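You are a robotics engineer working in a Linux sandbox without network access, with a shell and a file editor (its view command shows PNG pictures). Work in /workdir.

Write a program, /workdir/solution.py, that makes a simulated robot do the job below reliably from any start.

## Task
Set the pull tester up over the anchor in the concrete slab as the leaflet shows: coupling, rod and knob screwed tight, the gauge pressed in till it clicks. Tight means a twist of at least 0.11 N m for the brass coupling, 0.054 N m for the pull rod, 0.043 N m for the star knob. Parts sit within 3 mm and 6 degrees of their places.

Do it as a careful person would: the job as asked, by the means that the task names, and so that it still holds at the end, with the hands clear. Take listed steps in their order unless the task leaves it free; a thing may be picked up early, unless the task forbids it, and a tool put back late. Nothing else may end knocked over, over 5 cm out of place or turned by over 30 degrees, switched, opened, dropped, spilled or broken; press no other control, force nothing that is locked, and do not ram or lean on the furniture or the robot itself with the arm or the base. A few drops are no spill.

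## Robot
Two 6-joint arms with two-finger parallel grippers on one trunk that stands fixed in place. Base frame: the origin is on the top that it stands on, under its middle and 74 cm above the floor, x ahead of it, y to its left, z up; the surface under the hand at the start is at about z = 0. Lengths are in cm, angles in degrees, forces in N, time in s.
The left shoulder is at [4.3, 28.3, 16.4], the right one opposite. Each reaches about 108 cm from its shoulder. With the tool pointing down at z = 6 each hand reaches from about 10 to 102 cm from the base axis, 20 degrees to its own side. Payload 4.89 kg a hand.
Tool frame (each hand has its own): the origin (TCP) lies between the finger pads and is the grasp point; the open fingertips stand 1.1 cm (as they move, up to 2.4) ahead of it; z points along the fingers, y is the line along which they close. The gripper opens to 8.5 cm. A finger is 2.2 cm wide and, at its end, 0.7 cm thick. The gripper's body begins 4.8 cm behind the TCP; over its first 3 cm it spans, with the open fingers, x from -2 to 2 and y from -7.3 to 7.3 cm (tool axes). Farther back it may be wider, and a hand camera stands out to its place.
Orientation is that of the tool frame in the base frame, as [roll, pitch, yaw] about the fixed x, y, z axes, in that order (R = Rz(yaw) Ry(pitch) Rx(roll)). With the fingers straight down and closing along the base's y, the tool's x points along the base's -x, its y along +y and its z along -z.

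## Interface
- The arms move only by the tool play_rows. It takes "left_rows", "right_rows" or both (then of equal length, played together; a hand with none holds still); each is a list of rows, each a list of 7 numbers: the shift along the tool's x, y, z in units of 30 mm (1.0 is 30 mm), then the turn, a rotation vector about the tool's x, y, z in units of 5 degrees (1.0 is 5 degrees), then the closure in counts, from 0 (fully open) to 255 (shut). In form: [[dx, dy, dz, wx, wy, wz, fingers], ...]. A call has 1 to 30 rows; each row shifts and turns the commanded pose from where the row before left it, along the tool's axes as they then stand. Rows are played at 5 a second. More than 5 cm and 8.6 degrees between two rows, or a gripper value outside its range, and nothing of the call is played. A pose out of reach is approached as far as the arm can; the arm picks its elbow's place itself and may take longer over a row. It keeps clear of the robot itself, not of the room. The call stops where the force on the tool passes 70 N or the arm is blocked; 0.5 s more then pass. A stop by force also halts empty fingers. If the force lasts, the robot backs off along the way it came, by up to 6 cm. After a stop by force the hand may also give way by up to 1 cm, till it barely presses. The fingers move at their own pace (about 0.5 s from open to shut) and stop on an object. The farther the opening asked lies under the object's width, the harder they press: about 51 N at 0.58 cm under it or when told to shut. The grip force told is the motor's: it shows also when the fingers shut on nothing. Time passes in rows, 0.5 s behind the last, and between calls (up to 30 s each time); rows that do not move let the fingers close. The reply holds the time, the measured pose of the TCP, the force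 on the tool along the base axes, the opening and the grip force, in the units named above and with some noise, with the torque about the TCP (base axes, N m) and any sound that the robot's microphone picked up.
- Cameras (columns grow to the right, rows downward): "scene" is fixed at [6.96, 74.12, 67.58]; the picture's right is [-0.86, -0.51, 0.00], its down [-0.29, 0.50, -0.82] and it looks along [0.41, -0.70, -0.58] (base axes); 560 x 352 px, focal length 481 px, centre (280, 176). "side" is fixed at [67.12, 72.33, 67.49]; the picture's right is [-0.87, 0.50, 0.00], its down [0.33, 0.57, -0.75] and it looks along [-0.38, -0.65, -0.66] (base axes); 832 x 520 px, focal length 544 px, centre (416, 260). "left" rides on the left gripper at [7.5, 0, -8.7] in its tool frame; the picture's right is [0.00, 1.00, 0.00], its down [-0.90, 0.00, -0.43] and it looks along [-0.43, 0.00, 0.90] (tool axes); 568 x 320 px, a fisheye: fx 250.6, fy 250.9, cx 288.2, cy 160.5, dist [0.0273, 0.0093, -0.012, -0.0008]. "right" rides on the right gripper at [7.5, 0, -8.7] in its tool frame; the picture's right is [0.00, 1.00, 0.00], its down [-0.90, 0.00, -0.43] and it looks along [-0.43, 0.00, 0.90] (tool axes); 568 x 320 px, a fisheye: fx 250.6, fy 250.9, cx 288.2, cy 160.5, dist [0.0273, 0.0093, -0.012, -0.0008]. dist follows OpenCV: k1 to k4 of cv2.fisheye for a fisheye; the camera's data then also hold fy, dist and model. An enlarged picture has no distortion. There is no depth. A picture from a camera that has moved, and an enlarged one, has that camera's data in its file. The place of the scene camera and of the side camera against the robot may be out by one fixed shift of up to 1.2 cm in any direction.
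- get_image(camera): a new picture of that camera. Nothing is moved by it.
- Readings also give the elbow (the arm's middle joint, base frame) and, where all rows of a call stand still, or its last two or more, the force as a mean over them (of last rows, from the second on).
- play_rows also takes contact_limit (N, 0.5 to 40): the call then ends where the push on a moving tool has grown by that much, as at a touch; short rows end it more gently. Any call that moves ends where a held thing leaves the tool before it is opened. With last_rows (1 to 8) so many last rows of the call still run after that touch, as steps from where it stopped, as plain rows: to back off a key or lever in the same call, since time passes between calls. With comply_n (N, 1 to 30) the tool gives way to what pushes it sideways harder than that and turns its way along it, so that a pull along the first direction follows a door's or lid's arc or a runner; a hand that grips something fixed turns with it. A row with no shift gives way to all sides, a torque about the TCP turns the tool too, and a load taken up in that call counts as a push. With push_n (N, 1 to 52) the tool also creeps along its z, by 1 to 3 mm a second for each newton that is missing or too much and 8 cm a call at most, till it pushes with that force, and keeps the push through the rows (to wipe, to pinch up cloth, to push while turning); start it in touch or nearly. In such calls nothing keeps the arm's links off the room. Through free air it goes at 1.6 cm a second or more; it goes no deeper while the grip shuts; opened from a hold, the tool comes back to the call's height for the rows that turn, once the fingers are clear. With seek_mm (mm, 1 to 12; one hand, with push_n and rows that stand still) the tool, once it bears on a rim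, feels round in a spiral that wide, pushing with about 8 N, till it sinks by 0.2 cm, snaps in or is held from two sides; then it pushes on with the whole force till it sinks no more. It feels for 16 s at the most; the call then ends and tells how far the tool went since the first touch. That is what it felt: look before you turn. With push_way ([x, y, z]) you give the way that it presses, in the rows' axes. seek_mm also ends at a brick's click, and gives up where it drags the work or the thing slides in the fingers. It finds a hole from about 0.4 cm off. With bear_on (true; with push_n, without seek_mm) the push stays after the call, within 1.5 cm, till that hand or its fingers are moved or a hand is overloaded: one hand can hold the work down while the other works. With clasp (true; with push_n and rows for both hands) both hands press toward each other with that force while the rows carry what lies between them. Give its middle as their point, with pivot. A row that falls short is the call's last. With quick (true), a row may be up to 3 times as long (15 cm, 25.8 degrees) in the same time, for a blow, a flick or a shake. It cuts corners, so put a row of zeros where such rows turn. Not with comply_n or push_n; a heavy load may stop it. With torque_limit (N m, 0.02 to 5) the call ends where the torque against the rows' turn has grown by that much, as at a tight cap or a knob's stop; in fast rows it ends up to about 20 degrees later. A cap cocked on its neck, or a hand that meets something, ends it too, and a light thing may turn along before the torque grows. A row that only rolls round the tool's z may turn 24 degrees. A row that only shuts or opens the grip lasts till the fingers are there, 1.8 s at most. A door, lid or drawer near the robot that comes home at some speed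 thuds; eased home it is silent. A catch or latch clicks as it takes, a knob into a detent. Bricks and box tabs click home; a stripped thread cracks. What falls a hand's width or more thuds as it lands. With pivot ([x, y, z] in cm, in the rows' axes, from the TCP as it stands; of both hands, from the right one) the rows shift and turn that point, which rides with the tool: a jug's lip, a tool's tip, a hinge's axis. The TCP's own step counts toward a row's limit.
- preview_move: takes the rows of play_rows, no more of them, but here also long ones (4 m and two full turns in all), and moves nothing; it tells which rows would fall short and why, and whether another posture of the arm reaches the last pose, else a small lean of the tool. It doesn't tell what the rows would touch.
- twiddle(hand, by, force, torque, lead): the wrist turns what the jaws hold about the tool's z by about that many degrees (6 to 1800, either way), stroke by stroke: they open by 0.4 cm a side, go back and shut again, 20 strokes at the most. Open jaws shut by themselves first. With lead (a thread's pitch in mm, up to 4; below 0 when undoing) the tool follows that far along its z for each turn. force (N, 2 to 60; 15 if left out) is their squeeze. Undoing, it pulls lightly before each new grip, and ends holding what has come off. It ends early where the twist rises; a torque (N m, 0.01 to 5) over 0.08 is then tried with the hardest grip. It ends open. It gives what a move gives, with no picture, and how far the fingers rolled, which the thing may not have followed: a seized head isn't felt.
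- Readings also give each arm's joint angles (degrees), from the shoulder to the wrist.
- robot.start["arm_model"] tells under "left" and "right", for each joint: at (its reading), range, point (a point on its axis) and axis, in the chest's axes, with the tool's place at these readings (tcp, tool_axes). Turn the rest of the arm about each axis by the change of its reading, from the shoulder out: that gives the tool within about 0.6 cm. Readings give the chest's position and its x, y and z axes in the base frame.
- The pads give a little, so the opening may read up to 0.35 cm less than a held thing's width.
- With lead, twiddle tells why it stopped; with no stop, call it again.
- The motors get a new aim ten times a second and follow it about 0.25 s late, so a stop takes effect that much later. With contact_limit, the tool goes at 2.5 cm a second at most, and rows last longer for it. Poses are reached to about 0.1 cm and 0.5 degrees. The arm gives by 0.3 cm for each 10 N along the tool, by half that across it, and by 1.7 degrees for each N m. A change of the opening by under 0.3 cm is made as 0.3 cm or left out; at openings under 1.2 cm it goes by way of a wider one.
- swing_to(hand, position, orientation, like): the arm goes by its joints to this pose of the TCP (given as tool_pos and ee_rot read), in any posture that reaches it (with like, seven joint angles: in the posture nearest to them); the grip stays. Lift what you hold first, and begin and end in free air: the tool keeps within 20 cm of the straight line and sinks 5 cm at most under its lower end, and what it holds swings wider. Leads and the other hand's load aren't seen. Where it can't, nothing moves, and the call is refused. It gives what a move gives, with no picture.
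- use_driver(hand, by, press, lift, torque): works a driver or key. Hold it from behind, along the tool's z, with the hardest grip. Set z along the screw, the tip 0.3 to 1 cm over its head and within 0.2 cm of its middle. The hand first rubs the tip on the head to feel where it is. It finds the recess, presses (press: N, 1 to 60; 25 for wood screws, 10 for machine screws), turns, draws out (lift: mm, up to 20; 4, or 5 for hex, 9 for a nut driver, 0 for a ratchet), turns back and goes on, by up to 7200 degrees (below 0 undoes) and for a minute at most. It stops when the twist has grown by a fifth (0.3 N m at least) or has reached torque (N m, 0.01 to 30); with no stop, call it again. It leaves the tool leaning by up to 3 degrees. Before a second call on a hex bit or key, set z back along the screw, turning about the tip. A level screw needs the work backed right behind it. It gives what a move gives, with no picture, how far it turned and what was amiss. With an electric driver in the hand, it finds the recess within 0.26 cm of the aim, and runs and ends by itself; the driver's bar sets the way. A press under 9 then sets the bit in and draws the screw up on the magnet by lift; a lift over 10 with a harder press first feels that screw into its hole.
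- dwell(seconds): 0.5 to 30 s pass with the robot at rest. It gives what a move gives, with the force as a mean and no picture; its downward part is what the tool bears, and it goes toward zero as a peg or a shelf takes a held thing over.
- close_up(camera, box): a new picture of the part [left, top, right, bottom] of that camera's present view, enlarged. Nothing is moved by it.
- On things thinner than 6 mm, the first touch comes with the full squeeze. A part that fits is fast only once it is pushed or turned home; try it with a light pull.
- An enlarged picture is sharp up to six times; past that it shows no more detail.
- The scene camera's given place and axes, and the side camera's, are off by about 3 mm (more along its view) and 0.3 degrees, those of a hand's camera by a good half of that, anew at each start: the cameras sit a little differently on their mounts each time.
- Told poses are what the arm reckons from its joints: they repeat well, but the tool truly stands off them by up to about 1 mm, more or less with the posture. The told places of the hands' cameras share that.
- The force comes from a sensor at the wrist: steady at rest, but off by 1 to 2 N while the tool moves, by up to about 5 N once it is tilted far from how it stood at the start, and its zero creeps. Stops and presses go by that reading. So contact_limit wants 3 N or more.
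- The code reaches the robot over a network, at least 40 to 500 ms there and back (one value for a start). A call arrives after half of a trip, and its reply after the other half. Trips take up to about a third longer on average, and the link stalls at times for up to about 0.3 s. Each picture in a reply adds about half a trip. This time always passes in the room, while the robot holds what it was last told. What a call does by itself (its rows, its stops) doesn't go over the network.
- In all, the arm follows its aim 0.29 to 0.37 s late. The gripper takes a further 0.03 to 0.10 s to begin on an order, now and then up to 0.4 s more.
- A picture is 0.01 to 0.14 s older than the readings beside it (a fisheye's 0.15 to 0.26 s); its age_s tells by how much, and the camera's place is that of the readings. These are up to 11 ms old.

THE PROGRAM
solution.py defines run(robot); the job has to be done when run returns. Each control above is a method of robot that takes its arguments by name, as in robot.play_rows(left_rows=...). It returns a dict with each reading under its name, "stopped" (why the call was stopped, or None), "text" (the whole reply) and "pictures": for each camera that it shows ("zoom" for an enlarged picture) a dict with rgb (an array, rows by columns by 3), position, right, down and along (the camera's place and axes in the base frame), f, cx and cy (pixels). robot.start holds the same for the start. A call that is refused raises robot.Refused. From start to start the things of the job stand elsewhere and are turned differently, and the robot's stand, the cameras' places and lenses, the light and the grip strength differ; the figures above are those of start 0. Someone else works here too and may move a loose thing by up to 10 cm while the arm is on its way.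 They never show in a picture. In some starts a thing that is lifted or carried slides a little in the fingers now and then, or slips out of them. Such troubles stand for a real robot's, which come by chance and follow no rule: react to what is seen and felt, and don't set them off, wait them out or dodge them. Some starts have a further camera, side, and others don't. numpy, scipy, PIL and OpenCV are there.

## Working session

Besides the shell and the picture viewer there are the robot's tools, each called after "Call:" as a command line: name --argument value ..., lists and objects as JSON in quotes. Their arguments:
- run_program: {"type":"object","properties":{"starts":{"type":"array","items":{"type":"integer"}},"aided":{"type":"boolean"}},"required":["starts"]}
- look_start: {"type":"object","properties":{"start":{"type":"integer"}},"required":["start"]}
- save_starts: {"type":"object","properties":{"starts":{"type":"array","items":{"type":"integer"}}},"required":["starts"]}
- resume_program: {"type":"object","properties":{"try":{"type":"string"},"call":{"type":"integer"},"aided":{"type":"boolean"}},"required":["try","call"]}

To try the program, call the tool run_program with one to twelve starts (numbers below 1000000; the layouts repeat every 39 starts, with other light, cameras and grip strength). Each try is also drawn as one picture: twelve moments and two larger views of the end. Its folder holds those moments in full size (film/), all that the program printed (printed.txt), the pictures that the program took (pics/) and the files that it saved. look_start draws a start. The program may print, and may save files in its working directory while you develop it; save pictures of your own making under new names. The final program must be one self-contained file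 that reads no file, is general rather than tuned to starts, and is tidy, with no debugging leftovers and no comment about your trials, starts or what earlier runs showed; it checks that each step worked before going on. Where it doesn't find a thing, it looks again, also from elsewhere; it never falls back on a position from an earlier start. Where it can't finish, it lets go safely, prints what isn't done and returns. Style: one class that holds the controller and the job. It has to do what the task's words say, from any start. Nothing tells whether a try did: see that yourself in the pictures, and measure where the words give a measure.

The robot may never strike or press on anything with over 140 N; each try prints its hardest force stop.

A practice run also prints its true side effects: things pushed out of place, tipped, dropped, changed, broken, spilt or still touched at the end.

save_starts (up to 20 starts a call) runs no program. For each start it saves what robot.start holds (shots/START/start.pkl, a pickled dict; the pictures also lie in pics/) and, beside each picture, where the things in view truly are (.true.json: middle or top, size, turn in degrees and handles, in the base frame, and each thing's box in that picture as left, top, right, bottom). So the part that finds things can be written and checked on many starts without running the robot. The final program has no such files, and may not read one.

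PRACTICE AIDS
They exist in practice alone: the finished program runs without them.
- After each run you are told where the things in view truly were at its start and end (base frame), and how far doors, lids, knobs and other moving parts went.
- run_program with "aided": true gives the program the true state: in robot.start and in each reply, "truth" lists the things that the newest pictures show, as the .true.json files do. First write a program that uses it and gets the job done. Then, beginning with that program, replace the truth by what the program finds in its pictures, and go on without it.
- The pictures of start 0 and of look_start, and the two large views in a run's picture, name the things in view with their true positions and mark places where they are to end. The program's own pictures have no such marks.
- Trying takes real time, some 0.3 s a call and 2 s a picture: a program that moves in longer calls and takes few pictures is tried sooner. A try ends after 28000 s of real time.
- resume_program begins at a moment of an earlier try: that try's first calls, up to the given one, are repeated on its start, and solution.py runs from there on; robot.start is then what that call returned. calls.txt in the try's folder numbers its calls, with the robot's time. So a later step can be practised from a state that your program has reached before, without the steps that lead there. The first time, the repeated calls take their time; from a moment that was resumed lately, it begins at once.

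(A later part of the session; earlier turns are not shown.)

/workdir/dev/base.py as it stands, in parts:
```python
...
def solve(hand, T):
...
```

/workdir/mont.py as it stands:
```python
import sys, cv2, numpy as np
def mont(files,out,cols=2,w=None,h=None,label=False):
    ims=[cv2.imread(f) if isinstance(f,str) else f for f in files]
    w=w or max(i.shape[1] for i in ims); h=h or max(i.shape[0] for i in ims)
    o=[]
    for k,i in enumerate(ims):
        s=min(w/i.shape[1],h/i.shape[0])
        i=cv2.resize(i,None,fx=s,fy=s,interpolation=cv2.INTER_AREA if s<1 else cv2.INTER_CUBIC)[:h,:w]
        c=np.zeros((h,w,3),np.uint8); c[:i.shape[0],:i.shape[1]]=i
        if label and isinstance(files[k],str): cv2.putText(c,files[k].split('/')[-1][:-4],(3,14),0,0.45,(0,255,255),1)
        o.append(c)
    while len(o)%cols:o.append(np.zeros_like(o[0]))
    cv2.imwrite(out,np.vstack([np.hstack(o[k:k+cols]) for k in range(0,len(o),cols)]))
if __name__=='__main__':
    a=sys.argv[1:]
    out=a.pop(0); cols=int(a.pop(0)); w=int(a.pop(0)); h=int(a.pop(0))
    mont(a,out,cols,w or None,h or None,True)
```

View /workdir/v/b.png

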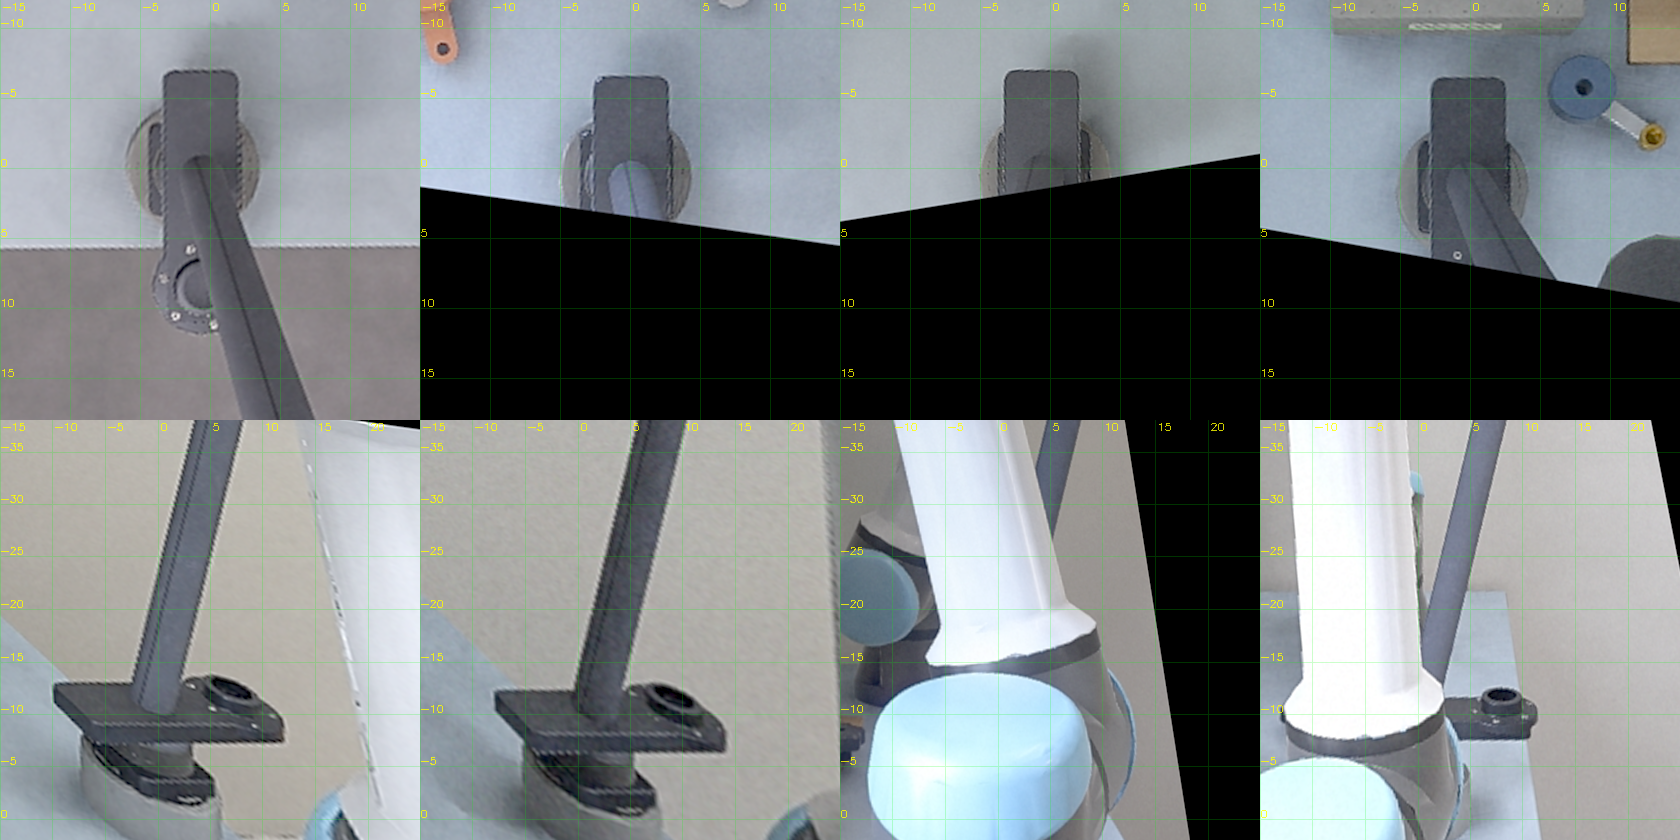

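```bash
mkdir -p /workdir/src; cd /workdir/src; cat > a_geometry.py <<'EOF'
"""Sets the pull tester up over the anchor, in the leaflet's order.

Lengths are in cm, angles in degrees, forces in N. A pose is a 4 x 4 matrix. The parts are found by
fitting models of them to the edges in the hand cameras' pictures; the same models keep the arms clear.
"""
import math
from types import SimpleNamespace as Record

import cv2
import numpy as np
from scipy.spatial.transform import Rotation

# ---------------------------------------------------------------------------------------- geometry

X, Y, Z = np.eye(3)


def dot(a, b):
    return np.sum(a * b, -1)


def length(v):
    return np.sqrt(dot(v, v))


def unit(v):
    v = np.asarray(v, float)
    return v / np.maximum(length(v), 1e-12)[..., None]


def heading(degrees):
    return np.array([math.cos(math.radians(degrees)), math.sin(math.radians(degrees)), 0.0])


def bearing_of(v):
    return math.degrees(math.atan2(v[1], v[0]))


def between(a, b):
    return math.degrees(math.acos(np.clip(unit(a) @ unit(b), -1, 1)))


def wrapped(degrees, period=360):
    return (degrees + period / 2) % period - period / 2


def frame(axes, origin=(0, 0, 0)):
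    pose = np.eye(4)
    pose[:3, :3], pose[:3, 3] = axes, origin
    return pose


def shift(*by):
    return frame(np.eye(3), np.hstack(by))


def turn(axis, degrees):
    return frame(cv2.Rodrigues(unit(axis) * math.radians(degrees))[0])


def nudge(step):
    """The pose of a small step: a shift, then a rotation vector in radians."""
    return frame(cv2.Rodrigues(np.array(step[3:6], float))[0], step[:3])


def step_of(pose):
    return np.hstack([pose[:3, 3], Rotation.from_matrix(pose[:3, :3]).as_rotvec()])


def inverse(pose):
    return frame(pose[:3, :3].T, -pose[:3, :3].T @ pose[:3, 3])


def carry(pose, points):
    return np.asarray(points, float) @ pose[:3, :3].T + pose[:3, 3]


def aligned(a, b):
    """The least rotation that takes direction a to direction b."""
    axis = np.cross(a, b)
    if length(axis) < 1e-6:
        axis = np.cross(a, X if abs(a[0]) < 0.9 else Y)
    return turn(axis, between(a, b))


def about(point, rotation):
    return shift(point) @ rotation @ shift(-np.asarray(point))


def tilt_of(pose):
    return between(pose[:3, 2], Z)


def upright(origin, yaw=0.0):
    return shift(origin) @ turn(Z, yaw)

EOF
cat > b_shapes.py <<'EOF'

# ------------------------------------------------------------------------------------------ shapes

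STEEL, BRASS, ORANGE, BLUE, BLACK, WHITE, WOOD, STONE = range(8)


def tube(radius, low, high, hole=0.0, at=(0, 0)):
    """A solid as (pose, half sizes, hole); a tube has a y size of 0."""
    return shift(at, (low + high) / 2), (radius, 0.0, (high - low) / 2), hole


def block(xs, ys, zs, pose=np.eye(4)):
    spans = np.array([xs, ys, zs], float)
    return pose @ shift(spans.mean(1)), np.abs(spans[:, 1] - spans[:, 0]) / 2, 0.0


def pack(solids):
    poses, halves, holes = zip(*solids)
    return Record(pose=np.array(poses), half=np.array(halves, float), hole=np.array(holes, float))


def placed(solids, pose):
    return Record(pose=pose @ solids.pose, half=solids.half, hole=solids.hole)


def chosen(record, keep):
    return Record(**{key: value[keep] for key, value in vars(record).items()})


def joined(records):
    return Record(**{key: np.concatenate([vars(r)[key] for r in records]) for key in vars(records[0])})


def into(solids, points):
    """Points in the frame of each solid, as (solid, point, xyz)."""
    return (points[None] - solids.pose[:, None, :3, 3]) @ solids.pose[:, :3, :3]


def distance(solids, points):
    """Signed distance of each point from the nearest solid."""
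    if not len(solids.hole) or not len(points):
        return np.full(len(points), 99.0)
    local = into(solids, points)
    over = np.abs(local) - solids.half[:, None]
    ring = solids.half[:, 1] == 0
    radius = np.hypot(local[ring, :, 0], local[ring, :, 1])
    hole = np.where(solids.hole[ring] > 0, solids.hole[ring], -99)
    over[ring, :, 0] = np.maximum(radius - solids.half[ring, :1], hole[:, None] - radius)
    over[ring, :, 1] = -99
    return (length(np.maximum(over, 0)) + np.minimum(over.max(-1), 0)).min(0)


def hidden(solids, points, eye, skin=0.03):
    """Which points have a solid between them and the eye."""
    if not len(solids.hole) or not len(points):
        return np.zeros(len(points), bool)
    start = into(solids, points)
    ray = into(solids, eye[None]) - start
    ray[np.abs(ray) < 1e-9] = 1e-9
    half = np.maximum(solids.half - skin, 0.01)[:, None]
    ring = solids.half[:, 1] == 0
    half[ring, :, 1] = half[ring, :, 0]
    a, b = (-half - start) / ray, (half - start) / ray
    enter, leave = np.minimum(a, b).max(-1).clip(0), np.maximum(a, b).min(-1).clip(None, 1)
    flat, way = start[ring, :, :2], ray[ring, :, :2]
    rate = dot(way, way)
    nearest = -dot(flat, way) / rate
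    miss = dot(flat, flat) - nearest ** 2 * rate
    outer = np.sqrt(np.maximum(half[ring, :, 0] ** 2 - miss, 0) / rate)
    hole = np.where(solids.hole[ring] > 0, solids.hole[ring] + skin, 0)[:, None]
    inner = np.sqrt(np.maximum(hole ** 2 - miss, 0) / rate)
    enter[ring], leave[ring] = np.maximum(enter[ring], nearest - outer), np.minimum(leave[ring], nearest + outer)
    blocked = leave > enter
    blocked[ring] &= (enter[ring] < nearest - inner) | (leave[ring] > nearest + inner)
    return blocked.any(0)


def loft(outlines, colours, closed=False, spacing=0.2, trust=1.0):
    """Edge and face samples of the surface that runs through a row of counterclockwise outlines."""
    here = np.array(outlines, float)
    there = np.roll(here, -1, 0)
    ahead, beyond = np.roll(here, -1, 1), np.roll(there, -1, 1)
    twice = np.cross(beyond - here, there - ahead)
    normal, area = unit(twice), length(twice) / 2
    level = np.broadcast_to(np.arange(len(here))[:, None], area.shape)
    real = (level < len(here) - 1) | closed
    edges = []
    for start, end, other, keep in ((here, ahead, np.roll(normal, 1, 0), real & np.roll(real, 1, 0)),
                                    (here, there, np.roll(normal, 1, 1), real)):
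        start, way, first, second = start[keep], (end - start)[keep], normal[keep], other[keep]
        count = np.ceil(length(way) / spacing).astype(int).clip(1)
        owner = np.repeat(np.arange(len(count)), count)
        along = (np.arange(len(owner)) - (np.cumsum(count) - count)[owner] + 0.5) / count[owner]
        bend = dot(np.cross(second, first), unit(way)) * (1 if end is ahead else -1)
        edges.append(chosen(Record(at=start[owner] + along[:, None] * way[owner], way=unit(way)[owner],
                                   first=first[owner], second=second[owner], bend=bend[owner],
                                   size=(length(way) / count)[owner] * trust), np.abs(bend[owner]) > 1e-3))
    random = np.random.default_rng(0)
    odds = (area * real).ravel()
    pick = random.choice(area.size, min(400, int(odds.sum() / spacing ** 2 / 3) + 8), p=odds / odds.sum())
    u, v = random.uniform(0.1, 0.9, (2, len(pick), 1))
    a, b, c, d = (corner.reshape(-1, 3)[pick] for corner in (here, ahead, there, beyond))
    faces = Record(at=(a + u * (b - a)) * (1 - v) + (c + u * (d - c)) * v, normal=normal.reshape(-1, 3)[pick],
                   colour=np.resize(colours, len(here))[level.ravel()[pick]])
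    return joined(edges), faces


def lathe(profile, colours, at=(0, 0), lobes=(), **options):
    """A turned piece. The profile (radius, height) runs from the bottom's middle round to the top's."""
    steps = 72 if lobes or max(r for r, _ in profile) > 1.4 else 36
    angle = np.arange(steps) * 2 * np.pi / steps
    outlines, solids = [], []
    for index, (radius, height) in enumerate(profile):
        radius = max(radius, 1e-3) + (lobes[index] * np.cos(6 * angle) if lobes else 0)
        outlines.append(np.stack([at[0] + radius * np.cos(angle), at[1] + radius * np.sin(angle),
                                  np.full(steps, height)], 1))
    hole = min(r for r, _ in profile)
    least = [(r - (lobes[i] if lobes else 0), z) for i, (r, z) in enumerate(profile)]
    for (r0, z0), (r1, z1) in zip(least, least[1:]):
        if z1 > z0 and min(r0, r1) > hole + 0.05:
            low = solids[-1][0][2, 3] - 0.06 + solids[-1][1][2] if solids and min(r0, r1) < solids[-1][1][0] else z0
            solids.append(tube(min(r0, r1), low, z1, hole, at))
    return *loft(outlines, colours, hole > 0, **options), solids


def prism(outline, low, high, colour, **options):
    outline = np.array(outline, float)
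    middle = outline * 1e-3 + outline.mean(0) * (1 - 1e-3)
    levels = ((middle, low), (outline, low), (outline, high), (middle, high))
    return loft([np.column_stack([ring, np.full(len(ring), z)]) for ring, z in levels], colour, **options)


def bar(xs, ys, zs, colour, **options):
    corners = [(xs[0], ys[0]), (xs[1], ys[0]), (xs[1], ys[1]), (xs[0], ys[1])]
    return *prism(corners, *zs, colour, **options), [block(xs, ys, zs)]


def bore(radius, low, high, at, colour):
    """The rims of a hole."""
    profile = [(radius + 0.1, high), (radius, high), (radius, low), (radius + 0.1, low)]
    return *lathe(profile, colour, at)[:2], []


def moved(piece, pose):
    edges, faces, solids = piece
    edges, faces, axes = Record(**vars(edges)), Record(**vars(faces)), pose[:3, :3].T
    edges.at, faces.at, faces.normal = carry(pose, edges.at), carry(pose, faces.at), faces.normal @ axes
    edges.way, edges.first, edges.second = edges.way @ axes, edges.first @ axes, edges.second @ axes
    return edges, faces, [(pose @ where, half, hole) for where, half, hole in solids]


def model(*pieces, extra=(), **facts):
    edges, faces = joined([p[0] for p in pieces]), joined([p[1] for p in pieces])
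    solids = pack([solid for p in pieces for solid in p[2]] + list(extra))
    edges, faces = (chosen(samples, distance(solids, samples.at) > -0.05) for samples in (edges, faces))
    low, high = edges.at.min(0), edges.at.max(0)
    middle = np.array([facts.pop('middle_x', 0.0), 0.0, (low[2] + high[2]) / 2])
    cells = np.unique(np.round(edges.at / 0.45), axis=0, return_index=True)[1]
    return Record(edges=edges, faces=faces, solids=solids, middle=middle, height=high[2], hull=edges.at[cells],
                  radius=length(edges.at - middle).max(), **facts)

EOF
cat > c_models.py <<'EOF'

SOCKET_CIRCLE = 5.4
SLAB_TOP = 6.3
PLATE_TOP = 6.6
SOCKET_TOP = 8.2
STUD_TOP = 7.65
PORT = 6.6


def build_models():
    spokes = [turn(Z, angle) for angle in (0, 120, 240)]
    half_round = [(SOCKET_CIRCLE + 1.1 * math.cos(a), 1.1 * math.sin(a)) for a in np.linspace(-np.pi / 2, np.pi / 2, 13)]
    spoke = (*prism([(1.5, -1.1)] + half_round + [(1.5, 1.1)], 0, 1.2, ORANGE),
             [block((0.8, SOCKET_CIRCLE - 0.55), (-1.1, 1.1), (0, 1.2)), tube(1.1, 0, 1.2, 0.55, (SOCKET_CIRCLE, 0))])
    socket = lathe([(0.95, PLATE_TOP), (1.35, PLATE_TOP), (1.35, SOCKET_TOP - 0.05), (1.3, SOCKET_TOP), (1.1, SOCKET_TOP),
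                    (0.95, SOCKET_TOP - 0.15)], BLACK, (SOCKET_CIRCLE, 0))
    bracket = [bar((-3.9, 3.9), (9.4, 12.4), (0, 0.35), BLACK, spacing=0.5, trust=0.1),
               bar((-3.9, 3.9), (9.4, 9.75), (0.35, 3.3), BLACK, spacing=0.5, trust=0.1)]
    return dict(
        slab=model(
            bar((-9.4, 9.4), (-9.4, 9.4), (0, SLAB_TOP), STONE, spacing=0.5, trust=0.1),
            lathe([(2.4, SLAB_TOP), (7.2, SLAB_TOP), (7.2, PLATE_TOP), (2.4, PLATE_TOP)], STEEL, trust=0.5),
            lathe([(0, SLAB_TOP), (0.8, SLAB_TOP), (0.8, SLAB_TOP + 0.05), (0.6, SLAB_TOP + 0.05), (0.6, STUD_TOP - 0.15),
                   (0.43, STUD_TOP), (0, STUD_TOP)], STEEL),
            *(moved(socket, s) for s in spokes), *(moved(b, turn(Z, a)) for b in bracket for a in (0, 180)),
            extra=[block((-3, 3), (y - 0.9, y + 0.9), (0, 1.1)) for y in (-11.1, 11.1)], period=360),
        coupling=model(
            lathe([(0.6, 0.12), (0.72, 0), (1.52, 0), (1.6, 0.08), (1.6, 0.42), (1.52, 0.5), (1.3, 0.5), (1.3, 3.3),
                   (1.2, 3.4), (0.72, 3.4), (0.6, 3.28)], BRASS), period=0),
        rod=model(
            lathe([(0, 0), (0.45, 0), (0.58, 0.15), (0.58, 1.0), (0.92, 1.0), (1.0, 1.08), (1.0, 2.12), (0.92, 2.2),
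                   (0.58, 2.2), (0.51, 6.85), (0.58, 6.9), (0.58, 10.45), (0.42, 10.65), (0, 10.65)], STEEL), period=0),
        leg=model(
            lathe([(0, 0), (0.75, 0), (0.9, 0.15), (0.9, 5.45), (0.5, 5.45), (0.5, 6.1), (0.3, 6.35), (0, 6.35)], STEEL),
            period=0),
        bridge=model(
            lathe([(0.66, 0), (2.3, 0), (2.3, 1.2), (2.0, 1.2), (2.0, 2.2), (0.66, 2.2)], ORANGE),
            *(moved(spoke, s) for s in spokes),
            *(moved(bore(0.55, 0, 1.2, (SOCKET_CIRCLE, 0), ORANGE), s) for s in spokes), period=120),
        cell=model(
            lathe([(0.66, 0), (2.4, 0), (2.5, 0.1), (2.5, 2.7), (2.4, 2.8), (0.66, 2.8)], BLUE),
            bar((2.3, PORT - 0.8), (-0.6, 0.6), (0.9, 1.9), STEEL),
            lathe([(0.48, 0.4), (1.0, 0.4), (1.0, 2.4), (0.6, 2.4), (0.48, 2.28)], BRASS, (PORT, 0)), period=360, middle_x=2.55),
        bearing=model(
            lathe([(0.66, 0), (1.6, 0), (1.6, 0.35), (1.5, 0.35), (1.5, 0.75), (1.6, 0.75), (1.6, 1.1), (0.66, 1.1)],
                  [STEEL, STEEL, STEEL, BRASS, STEEL, STEEL, STEEL, STEEL]), period=0),
        washer=model(lathe([(0.66, 0), (1.5, 0), (1.5, 0.3), (0.66, 0.3)], BLACK), period=0),
        knob=model(
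            lathe([(0.6, 0), (1.3, 0), (1.3, 1.2), (2.35, 1.4), (2.55, 1.6), (2.55, 2.85), (2.3, 3.1), (0.6, 3.1)], BLACK,
                  lobes=(0, 0, 0, 0.23, 0.25, 0.25, 0.225, 0)),
            extra=[tube(0.55, 1.55, 2.9, 0, 2.22 * heading(a)[:2]) for a in range(0, 360, 60)], period=60),
        gauge=model(
            lathe([(0, 0), (0.32, 0), (0.45, 0.15), (0.45, 1.2), (0.75, 1.2), (0.75, 2.0), (2.3, 2.0), (2.47, 2.2),
                   (2.47, 3.85), (2.35, 4.0), (2.2, 4.0), (0, 4.0)], [BRASS] * 5 + [STEEL] * 5 + [WHITE]), period=0))

EOF
cat > d_vision.py <<'EOF'

# ------------------------------------------------------------------------------------------ vision

NOTHING = chosen(pack([tube(1, 0, 1)]), slice(0))


def make_view(picture, pose, blockers):
    """A picture ready for fitting; blockers are the robot's own solids as they stood."""
    light = cv2.GaussianBlur(np.sqrt(picture['rgb'].astype(np.float32) + 12) * 16, (0, 0), 0.8)
    grain = np.median(np.abs(np.diff(light, 2, axis=1))) * 1.5
    return Record(rgb=picture['rgb'], light=light, floor=max(0.35, 1.3 * grain), pose=pose, blockers=blockers,
                  f=picture['f'], centre=np.array([picture['cx'], picture['cy']]) - 0.5,
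                  size=np.array(picture['rgb'].shape[1::-1]), channels=None)


def project(view, points):
    local = (points - view.pose[:3, 3]) @ view.pose[:3, :3]
    depth = np.maximum(local[..., 2:], 0.5)
    return view.f * local[..., :2] / depth + view.centre, depth[..., 0]


def inside(view, pixels, margin=3):
    return np.all((pixels > margin) & (pixels < view.size - 1 - margin), -1)


def sample(image, pixels):
    flat = pixels.reshape(len(pixels), -1, 2).astype(np.float32)
    values = cv2.remap(image, flat, None, cv2.INTER_LINEAR, borderMode=cv2.BORDER_REPLICATE)
    return values.reshape(pixels.shape[:-1] + image.shape[2:])


def in_the_way(solids, eye, point, radius):
    """The solids that may hide something within the radius of the point."""
    offset, way = solids.pose[:, :3, 3] - eye, point - eye
    nearest = np.clip(offset @ way / (way @ way), 0, 1)[:, None] * way
    return chosen(solids, length(offset - nearest) < radius + length(solids.half))


def outline(shape, pose, view, others=NOTHING, pitch=3.0):
    """The shape's edges as the view should show them, a sample for about every pitch pixels."""
    edges, eye = shape.edges, carry(inverse(pose), view.pose[:3, 3])
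    sight = eye - edges.at
    first, second = np.einsum('ij,ij->i', sight, edges.first) > 0, np.einsum('ij,ij->i', sight, edges.second) > 0
    rim, crease = (first != second) & (edges.bend > 0), first & second & (np.abs(edges.bend) > 0.45)
    index = np.nonzero(rim | crease)[0]
    at = carry(pose, edges.at[index])
    pixel, depth = project(view, at)
    way = (project(view, at + 0.01 * edges.way[index] @ pose[:3, :3].T)[0] - pixel) / 0.01
    span = length(way) * edges.size[index] * np.where(rim[index], 1.0, 0.6 * edges.bend[index] ** 2)
    keep = np.nonzero(np.diff(np.floor(np.cumsum(span) / pitch), prepend=0) > 0)[0]
    whole = np.maximum(span[keep], pitch)
    free = ~hidden(shape.solids, edges.at[index[keep]], eye)
    keep, whole = keep[free], whole[free]
    free = inside(view, pixel[keep]) & ~hidden(others, at[keep], view.pose[:3, 3], 0.08)
    keep = keep[free]
    return Record(at=at[keep], pixel=pixel[keep], depth=depth[keep], across=unit(way[keep])[:, ::-1] * (1, -1),
                  weight=whole[free], share=whole[free] / max(whole.sum(), 1e-9))


def find_edges(view, seen, reach):
    """For each sample, the offsets in pixels and the strengths of the picture's edges across it."""
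    stride = max(1.0, reach / 12)
    steps = np.arange(-int(reach / stride) - 3, int(reach / stride) + 4) * stride
    along = seen.across[:, ::-1] * (1, -1)
    strip = sample(view.light, seen.pixel[:, None, None] + steps[:, None, None] * seen.across[:, None, None]
                   + np.array([-2, -1, 0, 1, 2])[:, None] * stride * along[:, None, None])
    middle = strip.mean(2)
    slope = np.sqrt(np.mean((middle[:, 2:] - middle[:, :-2]) ** 2, -1)) / 2
    sideways = np.sqrt(np.mean((strip[:, 1:-1, 3:].mean(2) - strip[:, 1:-1, :2].mean(2)) ** 2, -1)) / 3
    before, peak, after = slope[:, 1:-3], slope[:, 2:-2], slope[:, 3:-1]
    sharp = peak - 0.8 * np.minimum(np.minimum(slope[:, :-4], slope[:, 4:]), np.minimum(before, after))
    found = (peak >= before) & (peak > after) & (peak > 1.5 * sideways[:, 2:-2]) & (sharp > view.floor)
    offset = steps[3:-3] + stride * (after - before) / (2 * np.maximum(2 * peak - before - after, 1e-6))
    return offset, np.where(found, sharp / (sharp + 2.5 * view.floor), 0)


def match(view, seen, reach):
    """Each sample's likeliest edge: its offset in pixels and its strength."""
    offset, strength = find_edges(view, seen, reach)
    best = np.argmax(strength / (1 + (2.5 * offset / reach) ** 2), 1)[:, None]
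    return np.take_along_axis(offset, best, 1)[:, 0], np.take_along_axis(strength, best, 1)[:, 0]


def pull(view, seen, centre):
    """How each sample moves across its edge, in pixels, with a shift and a turn about the centre."""
    flat = (seen.pixel - view.centre) / view.f
    local = np.column_stack([seen.across, -dot(seen.across, flat)]) * (view.f / seen.depth)[:, None]
    way = local @ view.pose[:3, :3].T
    return np.hstack([way, np.cross(seen.at - centre, way)])


def obstacles(view, world, point, radius):
    return in_the_way(joined([world, view.blockers]), view.pose[:3, 3], point, radius)


def fit(shape, pose, views, world=NOTHING, reaches=(0.4, 0.25, 0.15, 0.08, 0.05), freedom=np.eye(6), prior=None):
    """Moves the pose, along the columns of freedom, till the shape's edges lie on those in the views.

    prior, if given, maps a pose to the rows and wanted values of further equations on the step."""
    others = [obstacles(v, world, carry(pose, shape.middle), shape.radius + 1) for v in views]
    for reach in reaches:
        centre = carry(pose, shape.middle)
        rows, gaps, weights, scales = [], [], [], []
        for view, solids in zip(views, others):
            pixels = view.f / length(centre - view.pose[:3, 3])
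            seen = outline(shape, pose, view, solids, max(2.0, pixels * min(shape.radius, 5) / 22))
            if len(seen.at):
                gap, strength = match(view, seen, max(2.0, reach * pixels))
                rows.append(pull(view, seen, centre) / pixels)
                gaps.append(gap / pixels)
                weights.append(strength * seen.share * min(1.0, pixels / 30))
                scales.append(np.full(len(gap), max(0.7 / pixels, 0.35 * reach)))
        if not rows:
            break
        rows, gaps, weights, scales = np.vstack(rows), np.hstack(gaps), np.hstack(weights), np.hstack(scales)
        stiff = np.diag([1, 1, 1] + [shape.radius ** 2 / 2] * 3) * 2e-4
        bias = np.zeros(6)
        if prior:
            more, wanted = prior(pose, centre)
            stiff, bias = stiff + more.T @ more, more.T @ wanted
        step = np.zeros(6)
        for loose in (3, 1.5, 1, 1):
            weighted = rows.T * weights / (1 + ((gaps - rows @ step) / scales / loose) ** 2) ** 2
            step = freedom @ np.linalg.solve(freedom.T @ (weighted @ rows + stiff) @ freedom,
                                             freedom.T @ (weighted @ gaps + bias))
        pose = about(centre, nudge(step)) @ pose
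    return pose


def agreement(shape, pose, views, world=NOTHING):
    """The share of the shape's visible edges that the views show, and how many whole views' worth was visible."""
    centre, found, total = carry(pose, shape.middle), 0.0, 0.0
    for view in views:
        pixels = view.f / length(centre - view.pose[:3, 3])
        seen = outline(shape, pose, view, obstacles(view, world, centre, shape.radius),
                       max(2.0, pixels * min(shape.radius, 5) / 30))
        if len(seen.at):
            slack = max(0.9, 0.035 * pixels)
            offset, strength = find_edges(view, seen, 2.5 * slack)
            found += seen.share @ (np.minimum(1.6 * strength, 1) * np.exp(-0.5 * (offset / slack) ** 2)).max(1)
            total += seen.share.sum()
    return found / (total + 0.02), total

EOF
cat > ../dev/core.py <<'EOF'
import glob,pickle,sys,time
sys.path.insert(0,'/workdir')
for _f in sorted(glob.glob('/workdir/src/[a-y]_*.py')): exec(compile(open(_f).read(),_f,'exec'))
from mont import mont
np.set_printoptions(precision=3,suppress=True,linewidth=160)
M=build_models()
def load(run): return pickle.load(open(glob.glob(f'/workdir/runs/{run}*/pics.pkl')[0],'rb'))
def told(p): return frame(np.array([p['right'],p['down'],p['along']]).T,p['position'])
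def V(p): return make_view(p,told(p),NOTHING)
def draw(view,items,world=NOTHING,crop=None,size=600,gain=1.0):
    """items: (shape,pose)"""
    lo,hi=np.zeros(2),view.size.astype(float)
    if crop is not None:
        c,d=project(view,np.asarray(crop[0],float)); r=crop[1]*view.f/d; lo,hi=c-r,c+r
    s=size/(hi-lo).max()
    A=np.array([[s,0,-lo[0]*s],[0,s,-lo[1]*s]])
    im=cv2.warpAffine(np.ascontiguousarray(view.rgb[:,:,::-1]),A,(size,size),flags=cv2.INTER_CUBIC)
    if gain!=1: im=(255*(im/255.)**gain).astype(np.uint8)
    for sh,T in items:
        o=outline(sh,T,view,obstacles(view,world,carry(T,sh.middle),sh.radius),max(0.5,3/s))
        for u in (o.pixel-lo)*s: cv2.circle(im,(int(round(u[0]*16)),int(round(u[1]*16))),12,(0,255,0),-1,cv2.LINE_AA,4)
    return im
EOF
cd ../dev; cat > t4.py <<'EOF'
from core import *
for k,m in M.items(): print(k,len(m.edges.at),len(m.faces.at),len(m.solids.hole),len(m.hull))
P=load('005'); vs=[V(p) for p in P[:8]]
print([v.floor for v in vs])
t=time.time(); T=fit(M['slab'],upright((31.97,0.55,0)),vs); print(time.time()-t,step_of(T),agreement(M['slab'],T,vs))
ims=[]
for i in (0,3,1,4,6,7):
    Ti=fit(M['slab'],T,[vs[i]]); ims.append(draw(vs[i],[(M['slab'],Ti)],size=640)); print(step_of(Ti))
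mont(ims,'/workdir/v/a.png',3)
EOF
python3 t4.py
```

```text
slab 5404 1873 17 1420
coupling 3384 400 5 284
rod 2556 390 9 240
leg 1476 321 4 185
bridge 3759 1368 8 547
cell 3737 723 5 457
bearing 1440 263 3 136
washer 576 136 1 64
knob 3636 400 11 386
gauge 2592 400 6 300
[np.float32(0.5389755), np.float32(0.5664985), np.float32(0.5808998), np.float32(0.5791145), np.float32(0.50725704), np.float32(0.4558113), np.float32(0.50719756), np.float32(0.48731402)]
0.07402849197387695 [31.961  0.525  0.176 -0.005  0.001 -0.004] (np.float64(0.44687342231324156), np.float64(5.542581935249244))
[32.025  0.469 -0.254 -0.011 -0.009 -0.002]
[32.052  0.319 -0.074 -0.    -0.005 -0.004]
[32.206  0.511 -0.04  -0.002 -0.    -0.   ]
[31.765  0.333 -0.036 -0.015  0.012 -0.004]
[32.321  0.46  -0.023 -0.007 -0.019 -0.006]
[32.038  0.449 -0.16  -0.015 -0.013 -0.001]
```

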